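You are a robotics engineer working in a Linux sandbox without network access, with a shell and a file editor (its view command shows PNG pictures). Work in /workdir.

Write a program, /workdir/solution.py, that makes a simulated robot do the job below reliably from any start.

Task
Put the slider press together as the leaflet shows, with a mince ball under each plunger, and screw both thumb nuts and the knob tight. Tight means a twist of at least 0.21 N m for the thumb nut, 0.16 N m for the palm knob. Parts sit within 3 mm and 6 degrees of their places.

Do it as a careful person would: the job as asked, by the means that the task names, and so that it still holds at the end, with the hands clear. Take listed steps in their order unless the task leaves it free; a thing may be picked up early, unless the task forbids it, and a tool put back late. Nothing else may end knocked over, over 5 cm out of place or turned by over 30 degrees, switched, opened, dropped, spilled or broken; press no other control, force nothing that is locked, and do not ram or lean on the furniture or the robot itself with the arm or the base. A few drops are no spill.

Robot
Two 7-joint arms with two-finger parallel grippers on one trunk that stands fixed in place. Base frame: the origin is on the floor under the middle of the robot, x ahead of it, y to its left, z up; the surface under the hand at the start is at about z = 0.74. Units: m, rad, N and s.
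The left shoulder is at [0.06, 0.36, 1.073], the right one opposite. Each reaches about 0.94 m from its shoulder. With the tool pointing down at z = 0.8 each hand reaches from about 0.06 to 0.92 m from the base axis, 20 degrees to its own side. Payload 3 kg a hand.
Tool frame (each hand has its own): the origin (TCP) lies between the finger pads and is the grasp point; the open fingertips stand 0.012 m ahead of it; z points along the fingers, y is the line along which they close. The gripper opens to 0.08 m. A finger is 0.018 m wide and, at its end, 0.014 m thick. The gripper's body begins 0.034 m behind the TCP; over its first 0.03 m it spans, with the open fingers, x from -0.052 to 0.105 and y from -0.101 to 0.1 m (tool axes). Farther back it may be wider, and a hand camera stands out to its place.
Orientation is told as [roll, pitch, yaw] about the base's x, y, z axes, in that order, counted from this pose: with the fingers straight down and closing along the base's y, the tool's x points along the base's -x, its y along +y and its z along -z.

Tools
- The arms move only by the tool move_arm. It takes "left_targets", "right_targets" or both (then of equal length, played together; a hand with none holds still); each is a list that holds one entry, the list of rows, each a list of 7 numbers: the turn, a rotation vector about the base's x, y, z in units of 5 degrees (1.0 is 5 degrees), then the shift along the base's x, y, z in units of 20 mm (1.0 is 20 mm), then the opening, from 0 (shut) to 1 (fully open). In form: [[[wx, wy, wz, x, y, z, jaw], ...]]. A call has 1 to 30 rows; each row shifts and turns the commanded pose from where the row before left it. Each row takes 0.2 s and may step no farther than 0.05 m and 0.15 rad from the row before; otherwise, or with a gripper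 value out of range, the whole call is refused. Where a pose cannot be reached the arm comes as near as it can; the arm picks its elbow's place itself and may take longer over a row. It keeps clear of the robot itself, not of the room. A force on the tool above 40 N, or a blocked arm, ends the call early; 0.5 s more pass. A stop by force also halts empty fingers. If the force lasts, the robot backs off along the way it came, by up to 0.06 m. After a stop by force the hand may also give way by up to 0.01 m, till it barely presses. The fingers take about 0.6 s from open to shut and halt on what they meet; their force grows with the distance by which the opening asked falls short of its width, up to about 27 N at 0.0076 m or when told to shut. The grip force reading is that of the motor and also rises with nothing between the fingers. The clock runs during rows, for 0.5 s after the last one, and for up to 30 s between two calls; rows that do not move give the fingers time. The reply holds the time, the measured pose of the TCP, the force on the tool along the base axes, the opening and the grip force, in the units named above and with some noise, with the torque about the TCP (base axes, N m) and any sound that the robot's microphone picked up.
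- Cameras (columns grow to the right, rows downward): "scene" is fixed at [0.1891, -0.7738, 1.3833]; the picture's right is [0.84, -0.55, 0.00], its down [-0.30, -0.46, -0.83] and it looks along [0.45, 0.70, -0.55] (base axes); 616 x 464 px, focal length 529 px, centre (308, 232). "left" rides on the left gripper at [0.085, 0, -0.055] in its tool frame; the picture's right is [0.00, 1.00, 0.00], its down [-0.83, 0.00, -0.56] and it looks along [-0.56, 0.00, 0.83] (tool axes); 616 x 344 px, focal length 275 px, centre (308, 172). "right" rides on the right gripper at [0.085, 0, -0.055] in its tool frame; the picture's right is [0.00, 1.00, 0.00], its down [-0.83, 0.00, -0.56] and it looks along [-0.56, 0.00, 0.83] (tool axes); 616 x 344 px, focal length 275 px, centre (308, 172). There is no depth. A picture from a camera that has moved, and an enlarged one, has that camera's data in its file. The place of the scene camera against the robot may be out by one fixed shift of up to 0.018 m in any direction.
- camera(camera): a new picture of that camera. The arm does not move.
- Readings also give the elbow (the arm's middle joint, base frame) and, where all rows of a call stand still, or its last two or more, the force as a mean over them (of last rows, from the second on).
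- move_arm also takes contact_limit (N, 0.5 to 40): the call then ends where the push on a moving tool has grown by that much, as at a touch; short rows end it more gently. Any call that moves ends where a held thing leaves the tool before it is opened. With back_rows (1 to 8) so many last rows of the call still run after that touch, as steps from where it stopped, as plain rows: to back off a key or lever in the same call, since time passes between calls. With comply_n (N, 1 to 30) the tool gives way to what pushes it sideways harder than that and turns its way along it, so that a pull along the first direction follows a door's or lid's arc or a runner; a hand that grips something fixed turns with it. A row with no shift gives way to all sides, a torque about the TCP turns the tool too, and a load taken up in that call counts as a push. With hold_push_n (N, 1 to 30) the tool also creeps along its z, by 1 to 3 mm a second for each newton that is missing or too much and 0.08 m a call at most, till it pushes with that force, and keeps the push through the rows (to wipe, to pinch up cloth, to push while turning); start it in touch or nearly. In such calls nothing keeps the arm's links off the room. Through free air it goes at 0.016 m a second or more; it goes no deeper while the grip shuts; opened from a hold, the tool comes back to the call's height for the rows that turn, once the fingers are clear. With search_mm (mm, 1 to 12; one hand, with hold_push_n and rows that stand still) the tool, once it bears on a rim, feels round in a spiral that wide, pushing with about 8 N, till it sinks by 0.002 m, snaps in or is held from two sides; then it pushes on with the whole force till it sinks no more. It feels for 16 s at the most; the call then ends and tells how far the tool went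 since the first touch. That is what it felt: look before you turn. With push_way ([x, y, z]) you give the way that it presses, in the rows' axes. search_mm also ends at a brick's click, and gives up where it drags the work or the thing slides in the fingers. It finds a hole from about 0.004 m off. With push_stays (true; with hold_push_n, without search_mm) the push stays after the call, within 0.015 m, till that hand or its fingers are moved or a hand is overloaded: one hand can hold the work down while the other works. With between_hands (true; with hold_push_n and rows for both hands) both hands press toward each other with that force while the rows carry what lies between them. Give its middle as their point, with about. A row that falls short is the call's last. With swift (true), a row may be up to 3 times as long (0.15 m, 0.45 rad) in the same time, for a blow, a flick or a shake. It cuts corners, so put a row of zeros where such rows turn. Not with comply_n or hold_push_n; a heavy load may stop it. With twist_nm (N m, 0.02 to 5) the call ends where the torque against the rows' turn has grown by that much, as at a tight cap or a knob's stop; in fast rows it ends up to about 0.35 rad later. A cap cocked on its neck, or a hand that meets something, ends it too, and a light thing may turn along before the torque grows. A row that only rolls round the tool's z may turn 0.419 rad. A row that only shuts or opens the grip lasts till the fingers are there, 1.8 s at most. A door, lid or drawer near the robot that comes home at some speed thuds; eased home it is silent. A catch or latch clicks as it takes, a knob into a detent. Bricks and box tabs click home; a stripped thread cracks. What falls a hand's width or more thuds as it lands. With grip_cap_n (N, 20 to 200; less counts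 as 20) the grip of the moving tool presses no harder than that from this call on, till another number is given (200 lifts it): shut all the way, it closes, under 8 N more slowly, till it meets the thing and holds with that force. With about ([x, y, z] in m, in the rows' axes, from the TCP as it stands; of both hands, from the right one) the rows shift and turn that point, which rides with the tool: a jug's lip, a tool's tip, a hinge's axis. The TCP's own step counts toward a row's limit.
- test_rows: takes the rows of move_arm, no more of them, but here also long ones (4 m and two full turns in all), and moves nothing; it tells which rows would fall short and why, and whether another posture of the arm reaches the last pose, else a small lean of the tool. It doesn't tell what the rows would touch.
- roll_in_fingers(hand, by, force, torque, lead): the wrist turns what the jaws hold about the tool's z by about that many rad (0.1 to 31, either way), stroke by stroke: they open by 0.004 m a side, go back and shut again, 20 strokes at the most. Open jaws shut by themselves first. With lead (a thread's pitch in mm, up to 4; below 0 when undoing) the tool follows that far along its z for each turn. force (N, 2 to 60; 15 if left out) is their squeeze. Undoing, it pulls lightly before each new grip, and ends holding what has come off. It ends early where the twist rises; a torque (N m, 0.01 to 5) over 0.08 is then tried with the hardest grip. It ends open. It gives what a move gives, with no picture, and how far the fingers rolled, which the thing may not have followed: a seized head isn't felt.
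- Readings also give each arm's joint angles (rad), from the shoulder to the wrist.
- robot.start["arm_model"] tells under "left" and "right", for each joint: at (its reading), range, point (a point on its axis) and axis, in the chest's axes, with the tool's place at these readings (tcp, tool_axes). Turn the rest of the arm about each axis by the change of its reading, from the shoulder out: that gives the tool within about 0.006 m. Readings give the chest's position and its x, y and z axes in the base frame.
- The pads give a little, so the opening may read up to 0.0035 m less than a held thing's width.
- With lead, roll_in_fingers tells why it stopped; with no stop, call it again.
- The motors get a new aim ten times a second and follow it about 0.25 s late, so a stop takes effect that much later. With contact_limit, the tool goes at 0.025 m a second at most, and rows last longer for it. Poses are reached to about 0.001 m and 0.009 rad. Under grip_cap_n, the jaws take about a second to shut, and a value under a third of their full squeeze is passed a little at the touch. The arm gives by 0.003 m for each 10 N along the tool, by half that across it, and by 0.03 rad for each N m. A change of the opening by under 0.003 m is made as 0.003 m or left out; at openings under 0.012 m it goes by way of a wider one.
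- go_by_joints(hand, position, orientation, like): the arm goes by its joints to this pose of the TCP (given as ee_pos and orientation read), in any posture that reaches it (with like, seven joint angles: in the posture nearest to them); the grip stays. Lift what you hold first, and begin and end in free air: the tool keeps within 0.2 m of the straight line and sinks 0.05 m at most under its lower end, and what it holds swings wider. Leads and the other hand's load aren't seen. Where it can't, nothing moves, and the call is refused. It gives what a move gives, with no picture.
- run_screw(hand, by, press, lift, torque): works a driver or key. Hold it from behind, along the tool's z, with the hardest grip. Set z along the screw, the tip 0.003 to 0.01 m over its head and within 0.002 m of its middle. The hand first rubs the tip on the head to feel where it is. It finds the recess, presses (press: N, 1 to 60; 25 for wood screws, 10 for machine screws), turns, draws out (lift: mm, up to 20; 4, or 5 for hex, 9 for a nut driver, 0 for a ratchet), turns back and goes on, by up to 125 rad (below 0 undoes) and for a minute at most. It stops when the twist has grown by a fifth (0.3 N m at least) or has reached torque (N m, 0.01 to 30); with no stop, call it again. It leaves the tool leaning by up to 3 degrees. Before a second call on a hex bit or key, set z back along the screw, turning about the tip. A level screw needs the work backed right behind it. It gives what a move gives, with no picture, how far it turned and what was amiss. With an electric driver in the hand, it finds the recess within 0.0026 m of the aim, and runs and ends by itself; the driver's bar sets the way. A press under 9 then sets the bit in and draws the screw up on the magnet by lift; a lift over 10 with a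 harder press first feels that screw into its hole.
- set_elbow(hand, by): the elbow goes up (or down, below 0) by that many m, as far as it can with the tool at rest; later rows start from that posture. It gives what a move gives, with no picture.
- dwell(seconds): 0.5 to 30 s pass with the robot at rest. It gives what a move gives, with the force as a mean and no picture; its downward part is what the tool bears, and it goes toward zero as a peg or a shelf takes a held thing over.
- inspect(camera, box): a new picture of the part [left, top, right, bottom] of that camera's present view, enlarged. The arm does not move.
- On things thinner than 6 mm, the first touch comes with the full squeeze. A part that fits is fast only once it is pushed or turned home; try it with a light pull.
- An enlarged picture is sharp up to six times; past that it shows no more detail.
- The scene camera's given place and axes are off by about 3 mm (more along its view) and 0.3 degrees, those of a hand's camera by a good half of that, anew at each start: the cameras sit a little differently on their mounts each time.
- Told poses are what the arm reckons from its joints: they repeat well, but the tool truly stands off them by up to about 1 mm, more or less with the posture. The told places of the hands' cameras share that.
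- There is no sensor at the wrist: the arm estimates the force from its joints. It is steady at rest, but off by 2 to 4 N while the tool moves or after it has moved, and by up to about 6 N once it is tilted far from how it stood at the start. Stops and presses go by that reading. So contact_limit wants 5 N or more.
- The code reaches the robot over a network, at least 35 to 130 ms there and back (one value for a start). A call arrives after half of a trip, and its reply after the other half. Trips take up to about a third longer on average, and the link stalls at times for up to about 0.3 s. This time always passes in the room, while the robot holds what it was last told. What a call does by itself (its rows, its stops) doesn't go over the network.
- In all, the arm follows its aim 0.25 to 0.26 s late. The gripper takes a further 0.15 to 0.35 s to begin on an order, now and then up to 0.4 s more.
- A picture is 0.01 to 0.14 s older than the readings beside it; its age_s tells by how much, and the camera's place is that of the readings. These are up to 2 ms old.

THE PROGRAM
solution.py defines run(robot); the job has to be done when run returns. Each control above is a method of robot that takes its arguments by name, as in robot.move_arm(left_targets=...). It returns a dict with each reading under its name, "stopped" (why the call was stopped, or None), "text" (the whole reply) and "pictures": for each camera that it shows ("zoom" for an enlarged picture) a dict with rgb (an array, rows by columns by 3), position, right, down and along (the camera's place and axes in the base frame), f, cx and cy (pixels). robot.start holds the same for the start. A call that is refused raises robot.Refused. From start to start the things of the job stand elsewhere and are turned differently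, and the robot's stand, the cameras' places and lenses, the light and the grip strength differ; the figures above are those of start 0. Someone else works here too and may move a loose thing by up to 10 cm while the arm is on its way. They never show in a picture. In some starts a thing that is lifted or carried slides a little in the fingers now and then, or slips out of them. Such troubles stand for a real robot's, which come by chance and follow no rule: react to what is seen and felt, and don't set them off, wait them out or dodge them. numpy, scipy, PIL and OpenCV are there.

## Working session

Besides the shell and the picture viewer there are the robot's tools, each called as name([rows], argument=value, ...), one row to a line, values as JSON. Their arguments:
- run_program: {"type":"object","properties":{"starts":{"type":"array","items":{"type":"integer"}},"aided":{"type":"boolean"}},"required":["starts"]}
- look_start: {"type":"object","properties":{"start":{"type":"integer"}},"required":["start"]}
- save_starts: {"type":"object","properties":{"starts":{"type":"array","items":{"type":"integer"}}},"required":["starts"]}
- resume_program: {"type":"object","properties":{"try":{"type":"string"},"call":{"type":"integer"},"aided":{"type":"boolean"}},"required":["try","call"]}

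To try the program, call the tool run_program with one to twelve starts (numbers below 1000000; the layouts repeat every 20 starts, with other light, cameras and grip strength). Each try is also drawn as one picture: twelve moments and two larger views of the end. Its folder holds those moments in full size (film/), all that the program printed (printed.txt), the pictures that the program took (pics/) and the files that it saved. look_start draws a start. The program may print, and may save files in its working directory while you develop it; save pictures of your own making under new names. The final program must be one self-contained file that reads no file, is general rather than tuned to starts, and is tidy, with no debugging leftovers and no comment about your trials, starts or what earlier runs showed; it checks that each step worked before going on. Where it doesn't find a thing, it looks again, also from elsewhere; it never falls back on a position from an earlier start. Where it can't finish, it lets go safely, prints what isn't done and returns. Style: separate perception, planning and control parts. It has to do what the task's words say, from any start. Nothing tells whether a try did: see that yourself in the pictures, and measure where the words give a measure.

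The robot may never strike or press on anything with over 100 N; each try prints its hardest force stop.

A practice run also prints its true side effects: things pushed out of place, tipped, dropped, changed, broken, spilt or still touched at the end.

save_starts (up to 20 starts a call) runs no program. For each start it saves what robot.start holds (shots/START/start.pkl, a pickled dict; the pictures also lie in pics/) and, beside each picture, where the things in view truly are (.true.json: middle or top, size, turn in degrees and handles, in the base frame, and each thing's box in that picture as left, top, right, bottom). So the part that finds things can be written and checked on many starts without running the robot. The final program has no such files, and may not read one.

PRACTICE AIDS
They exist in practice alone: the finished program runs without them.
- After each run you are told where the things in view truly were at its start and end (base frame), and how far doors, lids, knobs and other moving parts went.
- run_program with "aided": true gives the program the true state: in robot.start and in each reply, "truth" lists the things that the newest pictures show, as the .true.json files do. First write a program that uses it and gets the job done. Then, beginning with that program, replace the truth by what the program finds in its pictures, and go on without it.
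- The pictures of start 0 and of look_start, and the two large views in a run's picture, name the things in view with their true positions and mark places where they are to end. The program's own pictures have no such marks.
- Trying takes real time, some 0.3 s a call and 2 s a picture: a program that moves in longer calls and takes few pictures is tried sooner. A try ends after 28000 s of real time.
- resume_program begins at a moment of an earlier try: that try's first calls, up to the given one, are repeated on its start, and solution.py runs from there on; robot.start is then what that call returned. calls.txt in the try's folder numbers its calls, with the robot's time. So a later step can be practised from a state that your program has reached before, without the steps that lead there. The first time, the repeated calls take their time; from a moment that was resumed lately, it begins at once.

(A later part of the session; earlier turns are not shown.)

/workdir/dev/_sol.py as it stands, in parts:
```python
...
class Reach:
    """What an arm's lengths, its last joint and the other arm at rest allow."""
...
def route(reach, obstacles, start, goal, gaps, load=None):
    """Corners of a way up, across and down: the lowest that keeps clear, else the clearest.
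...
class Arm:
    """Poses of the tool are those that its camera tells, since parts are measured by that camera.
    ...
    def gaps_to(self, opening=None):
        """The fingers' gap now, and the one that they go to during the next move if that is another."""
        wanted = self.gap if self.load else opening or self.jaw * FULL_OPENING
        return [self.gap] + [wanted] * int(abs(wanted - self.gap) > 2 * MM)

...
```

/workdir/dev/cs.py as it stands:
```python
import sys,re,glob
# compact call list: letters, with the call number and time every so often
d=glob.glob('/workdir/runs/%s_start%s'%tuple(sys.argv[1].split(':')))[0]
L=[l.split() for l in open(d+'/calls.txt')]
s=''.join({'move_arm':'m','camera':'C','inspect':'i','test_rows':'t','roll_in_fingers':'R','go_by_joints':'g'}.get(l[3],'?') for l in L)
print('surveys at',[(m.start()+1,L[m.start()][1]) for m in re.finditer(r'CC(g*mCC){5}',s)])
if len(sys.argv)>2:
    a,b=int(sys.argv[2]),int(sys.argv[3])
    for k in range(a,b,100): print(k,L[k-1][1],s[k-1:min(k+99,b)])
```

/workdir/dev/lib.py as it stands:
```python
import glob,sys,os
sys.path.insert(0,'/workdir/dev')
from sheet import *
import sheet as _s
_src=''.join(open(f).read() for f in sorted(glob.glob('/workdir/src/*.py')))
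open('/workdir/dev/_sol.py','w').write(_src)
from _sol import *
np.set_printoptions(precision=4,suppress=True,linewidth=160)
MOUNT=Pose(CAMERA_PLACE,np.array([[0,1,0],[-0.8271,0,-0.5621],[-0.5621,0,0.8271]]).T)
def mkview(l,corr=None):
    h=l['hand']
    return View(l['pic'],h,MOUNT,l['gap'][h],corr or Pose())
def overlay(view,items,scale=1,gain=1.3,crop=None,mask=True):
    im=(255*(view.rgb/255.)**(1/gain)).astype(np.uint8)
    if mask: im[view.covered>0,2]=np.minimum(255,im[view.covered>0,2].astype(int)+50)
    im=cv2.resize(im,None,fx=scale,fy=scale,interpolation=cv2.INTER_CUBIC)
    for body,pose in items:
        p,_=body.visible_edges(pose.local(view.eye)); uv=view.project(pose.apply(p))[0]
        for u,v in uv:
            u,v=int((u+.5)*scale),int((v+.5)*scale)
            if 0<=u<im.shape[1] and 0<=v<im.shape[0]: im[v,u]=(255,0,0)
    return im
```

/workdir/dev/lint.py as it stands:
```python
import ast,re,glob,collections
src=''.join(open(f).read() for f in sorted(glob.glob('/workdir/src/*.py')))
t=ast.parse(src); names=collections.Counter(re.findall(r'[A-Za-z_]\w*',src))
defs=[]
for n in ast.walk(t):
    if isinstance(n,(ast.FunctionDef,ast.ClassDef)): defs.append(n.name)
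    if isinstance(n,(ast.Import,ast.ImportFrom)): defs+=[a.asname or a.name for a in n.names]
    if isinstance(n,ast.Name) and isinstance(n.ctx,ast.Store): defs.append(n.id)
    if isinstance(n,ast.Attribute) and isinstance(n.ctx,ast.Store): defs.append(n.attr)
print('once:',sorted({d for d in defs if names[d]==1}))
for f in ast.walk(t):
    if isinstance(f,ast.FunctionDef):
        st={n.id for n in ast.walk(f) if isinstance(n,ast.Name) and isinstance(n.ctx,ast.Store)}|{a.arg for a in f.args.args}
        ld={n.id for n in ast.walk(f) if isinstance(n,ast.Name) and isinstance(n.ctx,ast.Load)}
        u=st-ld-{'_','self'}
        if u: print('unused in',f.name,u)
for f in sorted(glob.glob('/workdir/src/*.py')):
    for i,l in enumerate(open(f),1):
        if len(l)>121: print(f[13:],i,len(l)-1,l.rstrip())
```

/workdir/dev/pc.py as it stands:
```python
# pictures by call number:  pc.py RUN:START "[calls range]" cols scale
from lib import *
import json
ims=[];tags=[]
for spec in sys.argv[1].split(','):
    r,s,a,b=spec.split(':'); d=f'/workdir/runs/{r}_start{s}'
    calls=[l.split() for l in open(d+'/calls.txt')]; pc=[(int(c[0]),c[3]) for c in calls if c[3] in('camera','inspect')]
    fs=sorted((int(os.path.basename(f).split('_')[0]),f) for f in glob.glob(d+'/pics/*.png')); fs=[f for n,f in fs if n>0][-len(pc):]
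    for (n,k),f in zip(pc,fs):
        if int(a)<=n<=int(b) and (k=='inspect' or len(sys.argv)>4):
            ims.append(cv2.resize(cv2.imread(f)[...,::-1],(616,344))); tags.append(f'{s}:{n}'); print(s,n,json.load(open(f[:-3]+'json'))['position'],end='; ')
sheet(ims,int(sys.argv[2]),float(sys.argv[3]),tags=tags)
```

```bash
cd /workdir; cat src/75_looking.py src/80_handling.py src/90_job.py
```

```text
# ======================================================================================
# Control: looking the table over
# ======================================================================================

def sweep(arms, variant):
    """Pictures of the whole table from both hands; each variant looks from other places."""
    ahead, aside, yaw = [(0.0, 0.0, 0.0), (0.07, -0.05, 25.0), (0.03, 0.04, -25.0)][variant % 3]
    axes, views = tool_axes(yaw * DEG, 10 * DEG), []
    for sides, xs in (((0.36, -0.12), (0.55, 0.40, 0.26)), ((0.12, -0.42), (0.26, 0.40, 0.55))):
        for x in xs:
            eyes = [np.array([x + ahead, y + aside, 1.16]) for y in sides]
            move_both(arms, [aimed_at(arm.mount, eye, 0, axes) for arm, eye in zip(arms, eyes)])
            views += [arm.glance() for arm in arms]
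    move_both(arms, [arm.reach.rest for arm in arms])
    return views


def calibrate_camera(arm, base):
    """Looks at the base from several sides to find how the hand's camera sits."""
    extent = base.apply(box_corners(np.array([[-0.12, -0.05, 0], [0.12, 0.05, 0.02]])))
    views = []
    for yaw, lean, length in ((-55, 0, 0.29), (0, 0, 0.29), (55, 0, 0.29), (0, 25, 0.29), (0, 0, 0.42)):
        axes = tool_axes(yaw * DEG, lean * DEG)
        pose = arm.reach.within(aimed_at(arm.mount, base.apply(BASE_TOP * UP), length, axes))
        arm.swing_elbow_for([pose])
        arm.move(pose)
        views.append(arm.close_up(extent))
    arm.swing_elbow_for([arm.reach.rest])
    arm.move(arm.reach.rest)
    correction, fit = calibrate(views, BASE.body, base.at_height(TABLE_Z))
    if fit.support < 0.4:
        raise Mishap(f"the {arm.hand} camera could not be calibrated on the base")
    arm.correction, arm.calibrated = correction, True


def find_press(finder, earlier, done):
    press = press_with(done)
    found = earlier and finder.confirm(Thing(press, earlier.base)) or finder.find(press, 1)
    if not found:
        raise Mishap("the base was not found")
    return found[0].pose


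def survey(arms, earlier, done, variant):
    """Looks the table over. Returns the scene, and guesses at the parts that need a closer look."""
    views, room = sweep(arms, variant), earlier and earlier.room
    if not all(arm.calibrated for arm in arms):
        base = find_press(Finder(views, room), earlier, done)
        for arm in arms:
            if not arm.calibrated:
                calibrate_camera(arm, base)
        for view in views:
            view.camera = view.told @ arms[HANDS.index(view.hand)].correction
    finder = Finder(views, room)
    scene = Scene(finder.room, find_press(finder, earlier, done), finder.props, [], done)
    scene.loose = [same for thing in (earlier.loose if earlier else ()) for same in finder.confirm(thing)]
    lost = [kind for kind in CLEAREST_FIRST if scene.missing(kind)]
    found = [thing for kind in lost for thing in finder.find(kind, scene.missing(kind))]
    scene.loose += found
    guesses = found if earlier else []
    return scene, guesses + [guess for kind in lost if kind.round and (earlier or scene.missing(kind))
                             for guess in find_strays(finder.map, scene, kind)]


# ======================================================================================
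# Control: taking a part, putting it down and fitting it
# ======================================================================================

class Handler:
    """Handles parts with one hand at a time, and keeps the scene up to date with that."""

    def __init__(self, arms, scene):
        self.arms, self.scene = arms, scene

    def planner(self):
        return Planner(self.scene, [arm.reach for arm in self.arms])

    def send_to_rest(self, arm):
        if distance(arm.tool, arm.reach.rest) > 0.02:
            corners = route(arm.reach, Obstacles(self.scene), arm.tool, arm.reach.rest, arm.gaps_to(), arm.load)
            arm.swing_elbow_for(corners, where=corners[0])
            if not arm.run(corners, 0.036):
                arm.untangle()

    def travel(self, arm, goal, then=(), opening=None):
        """Sends the other hand to rest, and this one over everything to the goal."""
        for other in self.arms:
            if other is not arm:
                self.send_to_rest(other)
        corners = route(arm.reach, Obstacles(self.scene), arm.tool, goal, arm.gaps_to(opening), arm.load)
        arm.travel(corners, then, opening)

    def look_from(self, arm, spots, *clouds, then=(), opening=None, margin=0.012):
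        """Close pictures of the clouds from the tool's poses, lifted as far as they need be."""
        obstacles, gap = Obstacles(self.scene), arm.gaps_to(opening)[-1]

        def is_clear(tool):
            room = arm.load and obstacles.load_clearance(arm.load.carried(tool))
            return min(obstacles.hand_clearance(arm.reach, tool, gap), 1 if room is None else room) > 0.008

        spots = [spot for spot in spots if arm.reach.slack(spot) > 0] or spots[:1]
        rise = next((rise for rise in np.arange(0, 0.16, 0.01)
                     if len(spots) == 1 or all(is_clear(spot.raised(rise)) for spot in spots)), 0.16)
        self.travel(arm, spots[0].raised(rise), then, opening)
        views = []
        for spot in spots:
            if views:
                arm.move(spot.raised(rise), step=0.025)
            views += [arm.close_up(points, margin) for points in clouds]
        return [view.behind(arm.load.carried(view.tool)) if arm.load else view for view in views]

    def study(self, guess):
        """Looks from three sides at a part whose pose is in doubt; the scene gets what is really there."""
        scene, listed = self.scene, self.scene.loose
        scene.loose = scene.without(guess).loose + [guess]
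        arm, (spots, _) = max(((arm, viewpoints(scene, arm.reach, arm.mount, guess)) for arm in self.arms),
                              key=lambda option: option[1][1])
        if not spots:
            scene.loose = listed
            return None
        if distance(arm.tool, spots[-1]) < distance(arm.tool, spots[0]):
            spots.reverse()
        views, size = [], np.ptp(guess.kind.body.cloud, axis=0).max() / 2 + 0.02
        try:
            for spot in spots:
                self.travel(arm, spot, opening=FULL_OPENING)
                views.append(arm.close_up(guess.middle + size * np.vstack([np.eye(3), -np.eye(3)])))
        finally:
            scene.loose = scene.without(guess).loose
        if thing := identify(views, scene, guess):
            scene.loose.append(thing)
        return thing

    def refit(self, thing, views, grasp, reach, spins=1):
        """Measures a thing anew; returns the grasp moved along with it, but not onto the table."""
        around = self.scene.neighbours(thing)
        lift = (0.2 if thing.kind is BALL else 1.2) * MM
        fit = fit_part([view.among(around) for view in views], thing, reach, lift, spins)
        if fit.support < (0.25 if thing.kind is BALL else 0.4):
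            self.scene.loose = self.scene.without(thing).loose
            raise Mishap(f"the {thing.kind.name} is not where it was")
        motion, thing.pose = motion_between(thing.kind, thing.pose, fit.pose), fit.pose
        planned, moved = (tool.apply(hand_corners(0))[:, 2].min() for tool in (grasp, motion @ grasp))
        return (motion @ grasp).raised(max(0, min(planned, TABLE_Z + 1.5 * MM) - moved))

    def arm_for(self, way):
        return self.arms[HANDS.index(way.reach.hand)]

    def take(self, way):
        """Closes the fingers on the thing."""
        arm, thing, kind = self.arm_for(way), way.thing, way.thing.kind
        thing.pose = way.pose
        top = max(thing.cloud()[:, 2].max(), way.grasp.p[2])
        hover = way.grasp.at_height(top + 0.05)
        spots = either_side(hover, 0.03) if kind is SPRING else [hover]
        views = self.look_from(arm, spots, thing.cloud(), then=[way.grasp], opening=way.opening, margin=0.015)
        grasp = self.refit(thing, views, way.grasp, 8 * MM, spins=12)
        arm.move(grasp.at_height(arm.tool.p[2]), grasp.at_height(top + 0.02), step=0.02)
        if arm.feel_down(grasp.p[2]) > 3 * MM:
            arm.reach.failed.append(grasp)
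            raise Mishap(f"the hand met something beside the {kind.name}")
        grasp = self.refit(thing, views + [arm.close_up(thing.cloud())], grasp, 4 * MM)
        if distance(arm.tool, grasp, 0.02) > 1.3 * MM:
            arm.line_up(grasp, drop=0, tries=1)
        self.scene.loose = self.scene.without(thing).loose
        self.grip(arm, way)

    def grip(self, arm, way):
        thing, kind, only_pinched = way.thing, way.thing.kind, way.load.only_pinched
        arm.shut_fingers(gently=kind is BALL)
        least = min(8 * MM, way.width / 2) if only_pinched else way.width - (8 if kind is BALL else 4.5) * MM
        if not least < arm.gap < way.width + 3 * MM or arm.reading("grasp_force") < 3:
            raise Mishap(f"the fingers did not close on the {kind.name}")
        if only_pinched:
            arm.load = Load(kind, arm.tool.inverse() @ thing.pose, arm.gap, arm.tool, up=thing.pose.R[2])
            return
        view = arm.close_up(thing.cloud())
        grip = view.tool.inverse() @ thing.pose
        if kind is BALL:
            grip = grip.shifted([0, -grip.apply(kind.height / 2 * UP)[1], 0])
        else:
            fit = fit_held(view, kind, grip, may_have_slid=False)
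            if fit.support < 0.55 and (other := find_held(view, kind, grip)).support > fit.support + 0.12:
                fit = other
            grip = fit.pose
        arm.load = Load(kind, grip, arm.gap, arm.tool, view, fit_held(view, kind, grip, may_have_slid=False))

    def lift(self, arm, by=0.02):
        """Lifts the part; one that is stuck fast is given up, lest the press come along."""
        if not arm.run([arm.tool.raised(by)], 0.005, contact_limit=12):
            kind, arm.load = arm.load.kind, None
            raise Mishap(f"the {kind.name} did not come up with the hand")

    def watch_load(self, arm):
        """Checks that the part is still in the fingers, and follows it where it has slid."""
        load = arm.load
        for _ in range(3):
            if not arm.holds_load():
                raise Mishap(f"the {load.kind.name} slipped out of the fingers")
            if not load.follow(arm.close_up(load.carried(arm.tool).cloud(), margin=0.01)):
                return

    def let_go(self, arm):
        """Opens the fingers and lifts them off the part; returns the part as it was left."""
        load, arm.load = arm.load, None
        thing = load.carried(arm.tool)
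        arm.set_fingers(opening_to_leave(load.gap))
        arm.move(arm.tool.at_height(max(thing.cloud()[:, 2].max(), arm.tool.p[2]) + 0.035), step=0.015)
        return thing

    def put_down(self, arm, wanted=None):
        """Leaves the part on the table, on the wanted spot if it can."""
        load = arm.load
        resting, stance = self.planner().putting_down(arm.reach, load, arm.tool, wanted)
        pose = stance @ load.grip
        self.travel(arm, stance.raised(0.025), then=[stance])
        self.watch_load(arm)
        arm.move(load.tool_for(pose.raised(0.015)), step=0.01)
        short = arm.feel_down(load.tool_for(pose).p[2] - (0 if load.kind is BALL else 1 * MM), step=0.003)
        if short > 0.02:
            arm.reach.failed.append(stance)
            raise Mishap(f"something is in the way of the {load.kind.name}")
        thing = self.let_go(arm)
        if stance is load.origin:
            arm.reach.failed.append(stance)
        if pose.tilt < 1 * DEG and lean_of(stance) < 20 * DEG and short < 4 * MM and not load.only_pinched:
            self.scene.loose.append(thing)
            self.refit(thing, [arm.close_up(thing.cloud(), margin=0.015)], stance, 8 * MM, spins=12)
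            thing.pose = thing.pose.at_height(max(resting.pose.p[2], TABLE_Z))
        elif not self.study(resting):
            raise Mishap(f"the {load.kind.name} did not stay where it was put")

    def park(self, way, spot):
        self.take(way)
        self.lift(self.arm_for(way))
        self.put_down(self.arm_for(way), spot)

    def locate(self, arm, place, tool, then=()):
        """Measures from close by what the part has to be lined up with; returns the pictures."""
        scene, wide = self.scene, place.mouth < 0.1
        body, extent = landmark(place, scene.base)
        spots = [tool.raised(0.04), tool] if wide else either_side(tool, 0.035)
        own = {BALL: RING, PLUNGER: RING, KNOB: BAR}.get(place.kind)
        around = [thing for thing in scene.fitted()
                  if thing.kind is not own or np.linalg.norm((thing.pose.p - place.pose(scene.base).p)[:2]) > 0.02]
        views = self.look_from(arm, spots, extent, then=then, margin=0.008)
        fit = fit_landmark([view.among(around) for view in views], body, scene.base)
        if fit.support < 0.25:
            raise Mishap(f"the place for the {place.kind.name} is not where it was")
        scene.base = fit.pose
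        return views

    def locate_posts(self, arm):
        """Measures the base by the tops of both posts."""
        scene = self.scene
        across = scene.base.yaw + np.pi / 2
        middle = Pose(scene.base.apply((BASE.height + 0.075) * UP), tool_axes(wrap(across, np.pi)))
        tops = [scene.base.apply(box_corners(np.array([[x - 0.02, -0.02, 0.125], [x + 0.02, 0.02, BASE.height]])))
                for x in (-POST_X, POST_X)]
        views = self.look_from(arm, either_side(middle, 0.05), *tops, margin=0.004)
        fit = fit_landmark([view.among(scene.fitted()) for view in views], POSTS, scene.base)
        if fit.support < 0.35:
            raise Mishap("the posts are not where they were")
        scene.base = fit.pose

    def centre_bar(self, arm, place):
        """Shifts the end of the bar, which lies loosely, till the post stands in the middle of its hole."""
        scene, opening = self.scene, opening_to_take(BAR.width)
        for _ in range(3):
            tools = [scene.base @ Pose([place.x, 0, BAR_FOOT + BAR.hold], tool_axes(yaw)) for yaw in (0, np.pi)]
            tools = [tool for tool in tools if arm.reach.slack(tool) > 0 and not arm.reach.has_failed_near(tool)]
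            if not tools:
                return
            tool = scene.base.inverse() @ min(tools, key=lambda tool: abs(arm.reach.twist(tool)))
            arm.want_opening(opening)
            views = self.locate(arm, place, (scene.base @ tool).raised(0.06), then=[scene.base @ tool])
            along, across = hole_offset(views, scene.base, place)
            if max(abs(along), abs(across)) < 1.2 * MM:
                return
            tool = scene.base @ tool
            arm.move(tool.at_height(arm.tool.p[2]), step=0.02)
            arm.line_up(tool.shifted(along * scene.base.R[:, 0]).raised(0.004))
            if arm.feel_down(tool.p[2]) > 3 * MM:
                raise Mishap("the hand met something beside the press bar")
            arm.shut_fingers()
            if abs(along) > 1 * MM:
                arm.line_up(tool, drop=0, tries=2)
            arm.set_fingers(opening)

    def centre_ball(self, arm, place):
        """Rolls the ball under the fingertips to the middle of its ring, lest the plunger tip over on it."""
        scene = self.scene
        under = next(other for other in scene.done if other.kind is BALL and other.x == place.x)
        lookout = Pose([-0.045, 0, -0.05])
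        tools = [scene.base @ Pose([place.x, 0, place.foot + 0.012], tool_axes(spin)) for spin in spins_of(BALL)]
        tools = [tool for tool in tools if arm.reach.slack((tool @ lookout).raised(0.04)) > 0.005] or tools
        others = [other for other in scene.done if other is not under]
        tool, _ = best_stance(arm.reach, Obstacles(replace(scene, done=others)), tools, 0)
        for _ in range(3 if tool else 0):
            arm.want_opening(0)
            aside = ball_offset(self.locate(arm, place, tool @ lookout), scene, under)
            if np.linalg.norm(aside) < 1.8 * MM:
                return
            over = Pose(place.pose(scene.base).p + aside, tool.R).at_height(tool.p[2])
            self.travel(arm, over.raised(0.035), then=[over])
            arm.line_up(over.raised(0.016), tries=2)
            if arm.feel_down(over.p[2] - 3 * MM, step=0.003) > 8 * MM:
                raise Mishap("the fingers met something above the mince ball")
            arm.move(arm.tool.shifted(-2 * aside).raised(-0.7 * MM), step=0.003)
            arm.move(arm.tool.raised(0.035), step=0.015)

    def insert(self, arm, place):
        """Brings the part to its place and lowers it till it is home."""
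        scene, load, kind = self.scene, arm.load, place.kind
        stance, _ = self.planner().stance(arm.reach, load, place.pose(scene.base, place.release_height(load.grip)))
        if stance is None:
            raise Mishap(f"there is no room to fit the {kind.name}")
        spin = (scene.base.inverse() @ stance @ load.grip).yaw

        def tool_at(height, nudge=(0, 0)):
            return load.tool_for(place.pose(scene.base, height, spin).shifted([*nudge, 0]))

        for attempt, nudge in enumerate(np.array([(0, 0), (0, 0), (1, 0), (-1, 0), (0, 1), (0, -1)]) * 1.2 * MM):
            if kind is BAR:
                self.travel(arm, tool_at(place.mouth + 0.017), then=[stance])
            elif attempt < 2:
                self.locate(arm, place, tool_at(place.mouth + 0.022), then=[stance])
            self.watch_load(arm)
            arm.line_up(tool_at(place.mouth + 0.003, nudge))
            if kind is BAR and arm.feel_down(tool_at(place.stop + 0.018).p[2]) < 2.5 * MM:
                arm.line_up(tool_at(place.stop + 0.002), arm_length=POST_X)
            short = self.lower(arm, place)
            if short < {SPRING: 25, BUSH: 7}.get(kind, 2.5) * MM:
                return
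            self.lift(arm, tool_at(place.mouth + 0.017).p[2] - arm.tool.p[2])
            if kind is BUSH and attempt and short < 15 * MM:
                break
        raise Mishap(f"the {kind.name} does not go into its place")

    def lower(self, arm, place, is_stuck=False):
        """Lowers the part into its place; returns how far it stays short of it."""
        load = arm.load
        end = load.tool_for(place.pose(self.scene.base, place.release_height(load.grip),
                                       (self.scene.base.inverse() @ arm.tool @ load.grip).yaw)).p[2]
        short = arm.feel_down(end) if arm.tool.p[2] > end else 0
        can_twist = place.kind in TWISTED_IN and arm.holds_load() and lean_of(arm.tool) < 8 * DEG
        if can_twist and (is_stuck or short > 2.5 * MM):
            springs_give = 2 * MM if place.kind is BUSH else 0
            short = arm.twist_down(end - springs_give, load.carried(arm.tool).middle) - springs_give
        return short

    def screw_tight(self, arm, place):
        """Turns the nut or knob that stands on its thread till it is tight, and lets go of it."""
        kind, load, arm.load = place.kind, arm.load, None
        thread, seat, foot = THREADS[kind], place.pose(self.scene.base).p, load.carried(arm.tool).pose.p[2]
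        arm.set_fingers(opening_to_take(kind.width))
        height = foot
        for _ in range(30):
            over = [*seat[:2], max(height, seat[2]) + kind.hold]
            met_resistance = arm.roll(over, thread)
            if (met_resistance or height < seat[2] - thread.pitch) and all(arm.nip_up(over, thread) for _ in range(2)):
                break
            height -= thread.pitch / (4 if met_resistance else 2)
        else:
            raise Mishap(f"the {kind.name} did not come tight")
        arm.move(arm.tool.at_height(foot + kind.height + 0.035), step=0.015)

    def seated(self, arm, place, spin):
        """Whether a picture shows the part in its place."""
        scene, kind = self.scene, place.kind
        thing = Thing(kind, place.pose(scene.base, spin=spin))
        view = arm.close_up(thing.cloud(), margin=0.008).among(scene.neighbours(thing))
        if kind is BALL:
            return shows_mince(view, thing.pose.apply(kind.height * UP))
        fit = fit_part([view], thing, 5 * MM, spins=12, tilt=0 if kind in TWISTED_IN else 3 * DEG)
        return fit.support > 0.35 and place.holds(scene.base, Thing(kind, fit.pose))

    def fit(self, way, place):
        arm, kind = self.arm_for(way), place.kind
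        begun = place.has_begun(self.scene.base, way.thing)
        if kind is BAR:
            self.locate_posts(arm)
        elif kind is BUSH and not begun:
            self.centre_bar(arm, place)
        elif kind is PLUNGER:
            self.centre_ball(arm, place)
        self.take(way)
        if not begun:
            self.lift(arm)
            self.insert(arm, place)
        elif self.lower(arm, place, is_stuck=kind is BUSH) > 2.5 * MM and kind in THREADS:
            raise Mishap(f"the {kind.name} does not go onto its thread")
        spin = (self.scene.base.inverse() @ arm.tool @ arm.load.grip).yaw
        if kind in THREADS:
            self.screw_tight(arm, place)
        else:
            self.let_go(arm)
        if not self.seated(arm, place, spin):
            raise Mishap(f"the {kind.name} does not sit in its place")
        self.scene.done.append(place)


# ======================================================================================
# The job
# ======================================================================================

class Job:
    MOST_MOVES, MOST_MISHAPS_IN_A_ROW = 120, 9

    def __init__(self, robot):
        link = Link(robot)
        self.arms = [Arm(link, hand) for hand in HANDS]
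        self.steps, self.done = leaflet_steps(), []
        self.handler, self.surveys = None, 0

    def steps_left(self):
        return [left for step in self.steps if (left := [place for place in step if place not in self.done])]

    def free_hands(self):
        """Puts down what a hand still holds, and takes both hands up out of the way."""
        for arm in self.arms:
            if arm.load and arm.holds_load():
                self.handler.lift(arm)
                self.handler.put_down(arm)
            arm.load = None
            if arm.reading("grasp_force") > 1.5:
                arm.set_fingers(opening_to_leave(arm.gap))
            if self.handler:
                self.handler.send_to_rest(arm)

    def take_stock(self):
        """Looks the table over, and looks closely at each part that has turned up somewhere new."""
        self.free_hands()
        for arm in self.arms:
            arm.want_opening(FULL_OPENING)
        self.surveys += 1
        scene, guesses = survey(self.arms, self.handler and self.handler.scene, self.done, self.surveys - 1)
        self.handler = Handler(self.arms, scene)
        places = self.steps_left()[0]
        for guess in guesses + [Thing(place.kind, place.pose(scene.base)) for place in places]:
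            is_new = all(np.linalg.norm(guess.middle - thing.middle) > 0.025 for thing in scene.loose)
            if guess in scene.loose or is_new and scene.missing(guess.kind):
                self.handler.study(guess)
        for thing, place in product(scene.loose, places):
            if place.kind not in THREADS and place.holds(scene.base, thing):
                scene.loose.remove(thing)
                self.done.append(place)

    def advance(self):
        """Fits the next part, or moves one so that the work can go on."""
        handler, steps = self.handler, self.steps_left()
        planner, kind = handler.planner(), steps[0][0].kind
        if not any(thing.kind is kind for thing in handler.scene.loose):
            raise Mishap(f"no {kind.name} was found")
        if fitting := planner.begun_fitting(steps[0]):
            handler.fit(*fitting)
        elif move := planner.next_clearing() or planner.next_rescue(steps):
            handler.park(*move)
        elif fitting := planner.next_fitting(steps[0]):
            handler.fit(*fitting)
        elif move := planner.next_detour(steps[0]):
            handler.park(*move)
        else:
            for arm in self.arms:
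                arm.reach.failed.clear()
            raise Mishap(f"no hand can bring a {kind.name} to its place")

    def work(self):
        mishaps, in_doubt = 0, True
        for _ in range(self.MOST_MOVES):
            if not self.steps_left() or mishaps >= self.MOST_MISHAPS_IN_A_ROW:
                return
            filled = len(self.done)
            try:
                (self.take_stock if in_doubt else self.advance)()
                in_doubt = False
            except Exception as mishap:  # a step or a computation failed; either may work on a fresh look
                print(f"Looking again: {mishap}.")
                mishaps, in_doubt = mishaps + 1, True
            if len(self.done) > filled:
                mishaps = 0


def run(robot):
    job = Job(robot)
    job.work()
    for _ in range(3):
        try:
            job.free_hands()
            break
        except Exception as mishap:
            print(f"The hands are not at rest: {mishap}.")
    missing = [f"{len(step)} x {step[0].kind.name}" for step in job.steps_left()]
    print("Not fitted: " + ", ".join(missing) if missing else "The press is put together.")
```

```bash
cd /workdir; ls runs/044_start114/film; sed -n 1,60p runs/044_start114/calls.txt | tr '\n' ';'; echo; sed -n 424,445p runs/044_start118/calls.txt | tr '\n' ';'; cat runs/044_start118/printed.txt; cd dev; python pc.py "044:114:36:62" 4 0.6; sed -n 195,298p ../src/60_planning.py
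```

```text
00_0s.png
01_54s.png
02_98s.png
03_165s.png
04_260s.png
05_401s.png
06_553s.png
07_762s.png
08_947s.png
09_1198s.png
10_1416s.png
11_1726s.png
1 1.8 s move_arm;2 1.9 s camera;3 2.1 s camera;4 4.3 s move_arm;5 4.4 s camera;6 4.5 s camera;7 6.7 s move_arm;8 6.8 s camera;9 7.0 s camera;10 10.0 s move_arm;11 10.1 s camera;12 10.2 s camera;13 12.4 s move_arm;14 12.6 s camera;15 12.7 s camera;16 14.9 s move_arm;17 15.0 s camera;18 15.2 s camera;19 18.4 s move_arm;20 27.4 s move_arm;21 27.5 s inspect;22 29.7 s move_arm;23 29.9 s inspect;24 32.1 s move_arm;25 32.2 s inspect;26 36.0 s move_arm;27 36.1 s inspect;28 38.0 s move_arm;29 38.1 s inspect;30 41.8 s move_arm;31 45.9 s move_arm;32 46.1 s inspect;33 48.3 s move_arm;34 48.4 s inspect;35 50.7 s move_arm;36 50.8 s inspect;37 53.9 s move_arm;38 54.0 s inspect;39 55.8 s move_arm;40 55.9 s inspect;41 59.5 s move_arm;42 75.7 s test_rows;43 80.8 s move_arm;44 85.8 s move_arm;45 88.9 s move_arm;46 89.0 s camera;47 89.1 s camera;48 90.7 s move_arm;49 90.8 s camera;50 91.0 s camera;51 92.4 s move_arm;52 92.5 s camera;53 92.7 s camera;54 95.1 s move_arm;55 95.2 s camera;56 95.3 s camera;57 97.5 s move_arm;58 97.6 s camera;59 97.8 s camera;60 99.4 s move_arm;
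424 534.4 s move_arm;425 534.5 s inspect;426 534.5 s inspect;427 536.6 s move_arm;428 536.7 s inspect;429 536.7 s inspect;430 536.9 s test_rows;431 540.5 s move_arm;432 540.5 s camera;433 542.7 s move_arm;434 544.5 s move_arm;435 544.5 s camera;436 545.5 s move_arm;437 546.3 s move_arm;438 547.4 s go_by_joints;439 551.3 s move_arm;440 555.0 s move_arm;441 555.1 s camera;442 555.1 s camera;443 557.3 s move_arm;444 557.4 s camera;445 557.4 s camera;Looking again: the mould ring is not where it was.
Looking again: the right arm did not get where it was sent.
The press is put together.
114 36 [0.3668, -0.2585, 0.9985]; 114 38 [0.4134, -0.1241, 1.0446]; 114 40 [0.2218, -0.1247, 1.1053];     for tool in tools:
        slack = min(reach.slack(tool.raised(rise)) for rise in (0, 0.05, 0.1))
        if slack > 0 and lean_of(tool) < MOST_LEAN and not reach.has_failed_near(tool):
            strain = 0.1 * abs(reach.twist(tool)) + 0.4 * lean_of(tool) + 0.3 * max(0, 1 - slack / 0.03)
            easy.append((max(1 - strain, 0.1), tool))
    best, best_merit = None, 0.0
    for ease, tool in sorted(easy, key=lambda entry: -entry[0]):
        if ease * AMPLE_ROOM <= best_merit:
            break
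        merit = ease * min(obstacles.hand_clearance(reach, tool, gap, ahead=4), AMPLE_ROOM)
        if merit > best_merit:
            best, best_merit = tool, merit
    return best, best_merit


def between(reach, a, b, step):
    """Poses from a to b, the wrist turning the way that its joint allows."""
    sweep = reach.side * (reach.twist(b) - reach.twist(a)) + wrap(reach.bearing(b.p) - reach.bearing(a.p))
    tilt = rotvec_of(turn(-sweep * UP) @ b.R @ a.R.T)
    angle = abs(sweep) + np.linalg.norm(tilt)
    count = int(max(np.linalg.norm(b.p - a.p) / step, angle / (3.5 * step))) + 1
    return [Pose(a.p + s * (b.p - a.p), turn(s * sweep * UP) @ turn(s * tilt) @ a.R)
            for s in np.arange(1, count + 1) / count]


def route(reach, obstacles, start, goal, gaps, load=None):
    """Corners of a way up, across and down: the lowest that keeps clear, else the clearest.

    The fingers may have any of the gaps. A load stays just above the table for as long as the way
    is clear there.
    """

    def room_at(tool):
        room = min(0.012 + 3 * reach.slack(tool), *(obstacles.hand_clearance(reach, tool, gap) for gap in gaps))
        return min(room, obstacles.load_clearance(load.carried(tool))) if load else room

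    def room_along(corners):
        room = 1.0
        for a, b in zip(corners[1:-2], corners[2:-1]):
            for tool in between(reach, a, b, 0.02):
                room = min(room, room_at(tool))
                if room < best_room:
                    return room
        return room

    low = []
    if load and lean_of(start) + lean_of(goal) < 40 * DEG and goal.p[2] > start.p[2] + 0.04:
        level = between(reach, start.raised(0.01), goal.at_height(start.p[2] + 0.01), 0.01)
        clear = list(takewhile(lambda tool: min(room_at(tool), room_at(tool.raised(0.03))) > 0.015, level))
        if len(clear) > 4:
            low, start = [start.raised(0.01), clear[-1]], clear[-1]
    heights = np.arange(min(start.p[2], goal.p[2], TABLE_Z + 0.3), TABLE_Z + 0.44, 0.025)
    halfway = between(reach, start, goal, 0.02)
    halfway = halfway[len(halfway) // 2]
    best, best_room = None, -np.inf
    for height, aside in sorted(((h, a) for h in heights for a in (0, -0.08, -0.16, 0.08)),
                                key=lambda way: way[0] + 1.5 * abs(way[1])):
        across = [start] + [halfway.shifted([aside, 0, 0])] * (aside != 0) + [goal]
        corners = [start] + [pose.at_height(max(pose.p[2], height)) for pose in across] + [goal]
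        room = room_along(corners)
        if room > best_room + 1e-3:
            best, best_room = corners, room
        if best_room > 0.012:
            break
    return low + best[1:]


def aimed_at(mount, point, length, axes):
    """The tool's pose with these axes at which its camera looks at the point from that far."""
    return Pose(point - axes @ (mount.p + length * mount.axis), axes)


def viewpoints(scene, reach, mount, thing):
    """Up to three poses of the tool from which its camera sees the thing from different sides.

    Returns them in the order of the wrist's turn, and how good they are.
    """
    obstacles, options, chosen, total = Obstacles(scene), [], [], 0.0
    points = thing.cloud()[::max(1, len(thing.kind.body.cloud) // 40)]
    least = max(0.19, 1.1 * np.ptp(thing.kind.body.cloud, axis=0).max())
    for lean, yaw in product(np.array([0, 22, -20, 40]) * DEG, np.arange(-180, 180, 30) * DEG):
        if len(options) >= 4 and not 0 <= lean < 30 * DEG:
            break
        for length in least + np.array([0, 0.05, 0.1]):
            tool = aimed_at(mount, thing.middle, length, tool_axes(yaw, lean))
            if (reach.slack(tool) > 0.005 and not reach.has_failed_near(tool)
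                    and obstacles.hand_clearance(reach, tool, FULL_OPENING) > 0.015):
                seen = 1 - np.mean(hidden_by(scene.neighbours(thing), points, tool.apply(mount.p)))
                options.append((2 * seen - 3 * length - 0.1 * abs(reach.twist(tool)), tool))
                break

    def merit(option):
        sight = (option[1] @ mount).axis
        return option[0] + min([np.linalg.norm(sight - (other @ mount).axis) for other in chosen] + [0.7])

    while options and len(chosen) < 3:
        best = options.pop(int(np.argmax([merit(option) for option in options])))
        total += merit(best)
        chosen.append(best[1])
    return sorted(chosen, key=reach.twist), total


def either_side(tool, by):
    return [tool.shifted(side * by * tool.R[:, 1]) for side in (1, -1)]
```

View /workdir/runs/044_start114/film.png

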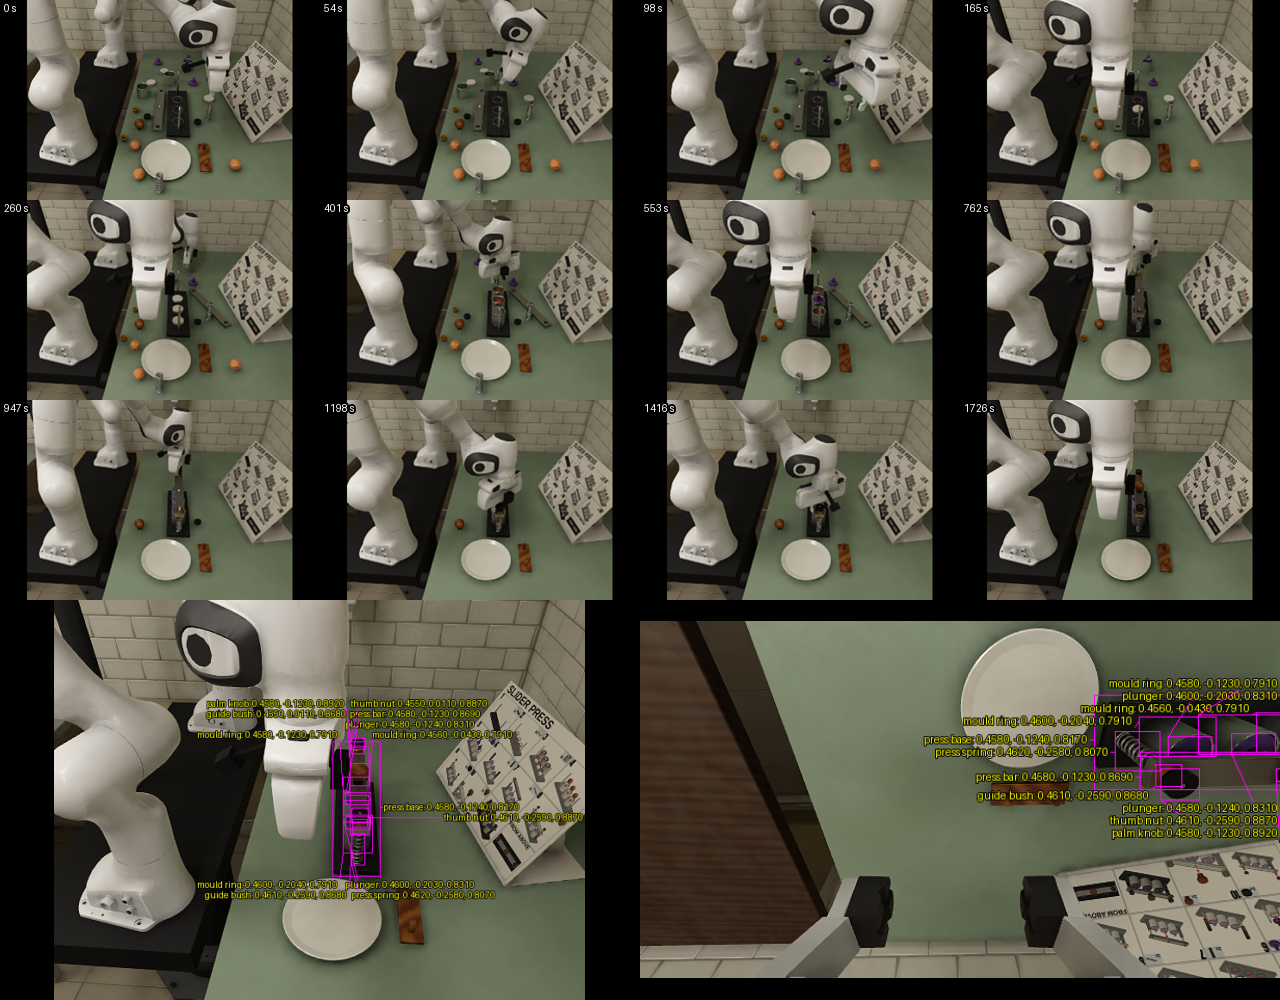

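```bash
cd /workdir; cat > solution.py <<'EOF'
def run(robot):
    print(robot.start["text"][:2500])
    for c in ("scene", "right", "left"):
        robot.camera(camera=c)
EOF
```

```text
(no output)
```

resume_program(try="044_start114", call=43)

```text
start 114: the program ran to its end; ended at 81 s after 3 calls; force stops 1, the hardest at 40 N; side effects: none; picture: runs/045_start114/film.png
truly, at the start (base frame, m): press base middle [0.458, -0.123, 0.817], turned -89.0 degrees; lifter disc middle [0.617, -0.007, 0.746], turned 49.0 degrees; mould ring middle [0.408, 0.126, 0.773], turned -12.0 degrees; mince ball middle [0.673, -0.419, 0.76], turned 14.0 degrees; plunger middle [0.543, 0.133, 0.761], turned -63.0 degrees; lifter disc middle [0.305, 0.12, 0.746], turned -111.0 degrees; mould ring middle [0.274, -0.003, 0.773], turned -125.0 degrees; mince ball middle [0.323, -0.483, 0.76], turned 18.0 degrees; plunger middle [0.328, 0.353, 0.761], turned -44.0 degrees; lifter disc middle [0.372, 0.251, 0.746], turned 38.0 degrees; mould ring middle [0.511, 0.282, 0.773], turned -178.0 degrees; mince ball middle [0.288, -0.353, 0.76], turned 91.0 degrees; plunger middle [0.522, 0.406, 0.761], turned -98.0 degrees; press bar middle [0.37, -0.1, 0.753], turned -90.0 degrees; press spring middle [0.6, -0.158, 0.789], turned 5.0 degrees; guide bush middle [0.255, -0.131, 0.75], turned 65.0 degrees
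truly, at the end (base frame, m): press base middle [0.458, -0.123, 0.817], turned -89.0 degrees; lifter disc middle [0.617, -0.007, 0.746], turned 49.0 degrees; mould ring middle [0.408, 0.126, 0.773], turned -12.0 degrees; mince ball middle [0.673, -0.419, 0.76], turned 14.0 degrees; plunger middle [0.543, 0.133, 0.761], turned -63.0 degrees; lifter disc middle [0.305, 0.12, 0.746], turned -111.0 degrees; mould ring middle [0.312, 0.039, 0.773], turned -124.0 degrees; mince ball middle [0.323, -0.483, 0.76], turned 18.0 degrees; plunger middle [0.328, 0.353, 0.761], turned -44.0 degrees; lifter disc middle [0.372, 0.251, 0.746], turned 38.0 degrees; mould ring middle [0.511, 0.282, 0.773], turned -178.0 degrees; mince ball middle [0.288, -0.353, 0.76], turned 91.0 degrees; plunger middle [0.522, 0.406, 0.761], turned -98.0 degrees; press bar middle [0.37, -0.1, 0.753], turned -90.0 degrees; press spring middle [0.6, -0.158, 0.789], turned 5.0 degrees; guide bush middle [0.255, -0.131, 0.75], turned 65.0 degrees
clock: 80.8
left_ee_pos: [0.4193, 0.38, 1.1002]
left_orientation: [0.0, -0.002, 0.002]
left_ft_force: [-0.2, 0.8, 0.3]
left_ft_torque: [-0.05, -0.1, -0.12]
left_finger_gap: 0.08
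left_grasp_force: 0.0
left_joint angles: [0.232, -0.635, -0.253, 2.578, -0.161, 1.185, 0.089]
left_elbow: [-0.055, 0.4078, 1.3749]
right_ee_pos: [0.3065, 0.1003, 0.8184]
right_orientation: [-0.007, 0.007, 0.632]
right_ft_force: [0.3, 0.5, -0.6]
right_ft_torque: [0.01, 0.01, 0.05]
right_finger_gap: 0.067
right_grasp_force: 0.1
right_joint angles: [0.756, 0.401, 0.298, 2.3, -0.262, 0.478, 0.634]
right_elbow: [0.1862, -0.2081, 1.333]
right joints allow a turn about the tool's z of: [2.269, -4.887]
chest position: [-0.0, -0.0002, 1.073]
chest axes: [[1.0, 0.0, 0.0], [0.0, 1.0, 0.0002], [0.0, -0.0002, 1.0]]
stops so far: 1, the hardest at 40 N
stopped in row 22 (right hand): the force on the tool passed its limit at 40 N (the readings are from after the stop); the commanded pose is now the measured one
```

```bash
cd /workdir; cat src/*.py > solution.py; cd dev; python pc.py "044:118:430:445" 2 1.0
```

```text
Traceback (most recent call last):
  File "/workdir/dev/pc.py", line 12, in <module>
    sheet(ims,int(sys.argv[2]),float(sys.argv[3]),tags=tags)
    ~~~~~^^^^^^^^^^^^^^^^^^^^^^^^^^^^^^^^^^^^^^^^^^^^^^^^^^^
  File "/workdir/dev/sheet.py", line 3, in sheet
    H=max(i.shape[0] for i in ims); W=max(i.shape[1] for i in ims)
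ValueError: max() iterable argument is empty
```

View /workdir/v/a.png

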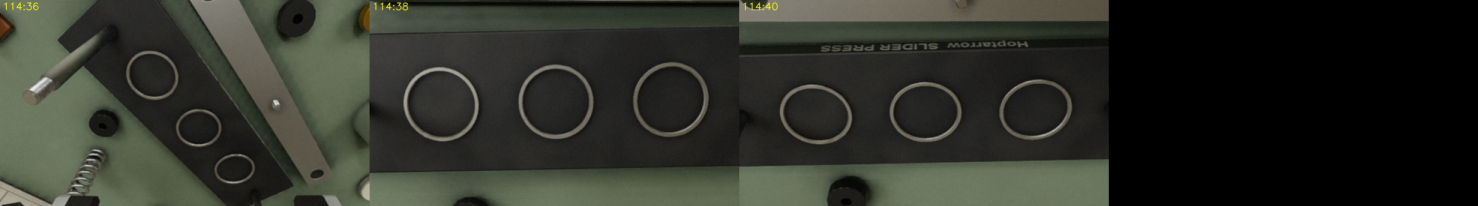

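```bash
cd /workdir; cat dev/pc.py; ls runs/044_start118/pics | grep png | sed -n 215,250p | tr '\n' ' '; ls runs/044_start118/pics | wc -l; ls runs/044_start118/film; cd dev; python cs.py 044:118 380 470
```

```text
# pictures by call number:  pc.py RUN:START "[calls range]" cols scale
from lib import *
import json
ims=[];tags=[]
for spec in sys.argv[1].split(','):
    r,s,a,b=spec.split(':'); d=f'/workdir/runs/{r}_start{s}'
    calls=[l.split() for l in open(d+'/calls.txt')]; pc=[(int(c[0]),c[3]) for c in calls if c[3] in('camera','inspect')]
    fs=sorted((int(os.path.basename(f).split('_')[0]),f) for f in glob.glob(d+'/pics/*.png')); fs=[f for n,f in fs if n>0][-len(pc):]
    for (n,k),f in zip(pc,fs):
        if int(a)<=n<=int(b) and (k=='inspect' or len(sys.argv)>4):
            ims.append(cv2.resize(cv2.imread(f)[...,::-1],(616,344))); tags.append(f'{s}:{n}'); print(s,n,json.load(open(f[:-3]+'json'))['position'],end='; ')
sheet(ims,int(sys.argv[2]),float(sys.argv[3]),tags=tags)
802_zoom.png 430
00_0s.png
01_35s.png
02_103s.png
03_147s.png
04_215s.png
05_332s.png
06_455s.png
07_695s.png
08_840s.png
09_997s.png
10_1273s.png
11_1485s.png
surveys at [(2, '1.4'), (115, '170.0'), (441, '555.1')]
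380 478.7 mmimtmimiimmmmmitmimimmimmmimtmimiimmmmmmmitmiimiitmCmmCmmgmmCCmCCgggmCCmCCmCCmCCmtmiimiitm
```

```bash
cd /workdir; cmp <(cat src/*.py) solution.py && echo same; cd dev; python pc.py "044:118:430:436" 2 1.0 1
```

```text
same
118 432 [0.4272, -0.1647, 0.8672]; 118 435 [0.4268, -0.1671, 0.8101]; 
```

View /workdir/v/a.png

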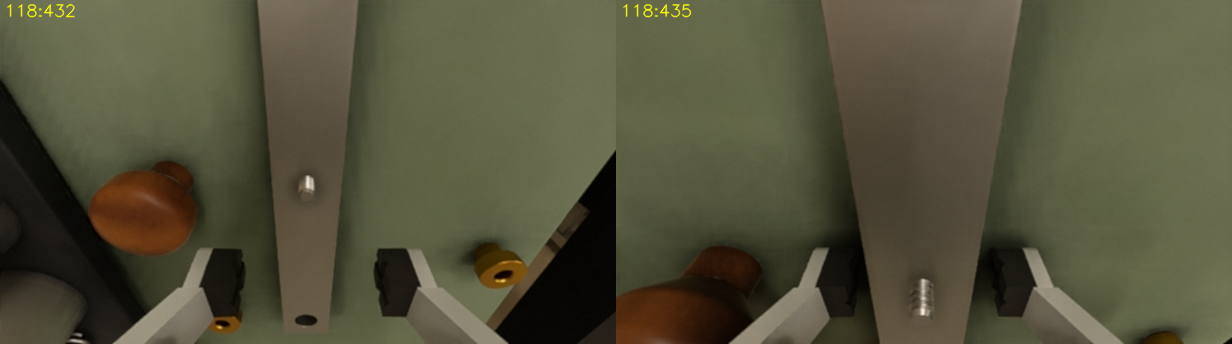

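```bash
cd /workdir; grep -n "route(" solution.py; python dev/lint.py; python -c "
import solution as s, pickle, glob, numpy as np
r=s.Reach('right')
print(s.route.__doc__)
class A: pass
a=A(); a.gap=0.08; a.load=None; a.jaw=0.0
print(s.Arm.gaps_to(a), s.Arm.gaps_to(a,0.05)); a.jaw=1.0; print(s.Arm.gaps_to(a))
"; cp solution.py dev/clean_046.py
```

```text
1529:def route(reach, obstacles, start, goal, gaps, load=None):
2326:            corners = route(arm.reach, Obstacles(self.scene), arm.tool, arm.reach.rest, arm.gaps_to(), arm.load)
2336:        corners = route(arm.reach, Obstacles(self.scene), arm.tool, goal, arm.gaps_to(opening), arm.load)
once: ['__matmul__']
unused in edges {'eye'}
Corners of a way up, across and down: the lowest that keeps clear, else the clearest.

The fingers may have any of the gaps. A load stays just above the table for as long as the way
is clear there.

[0.08, 0.0] [0.08, 0.05]
[0.08]
```

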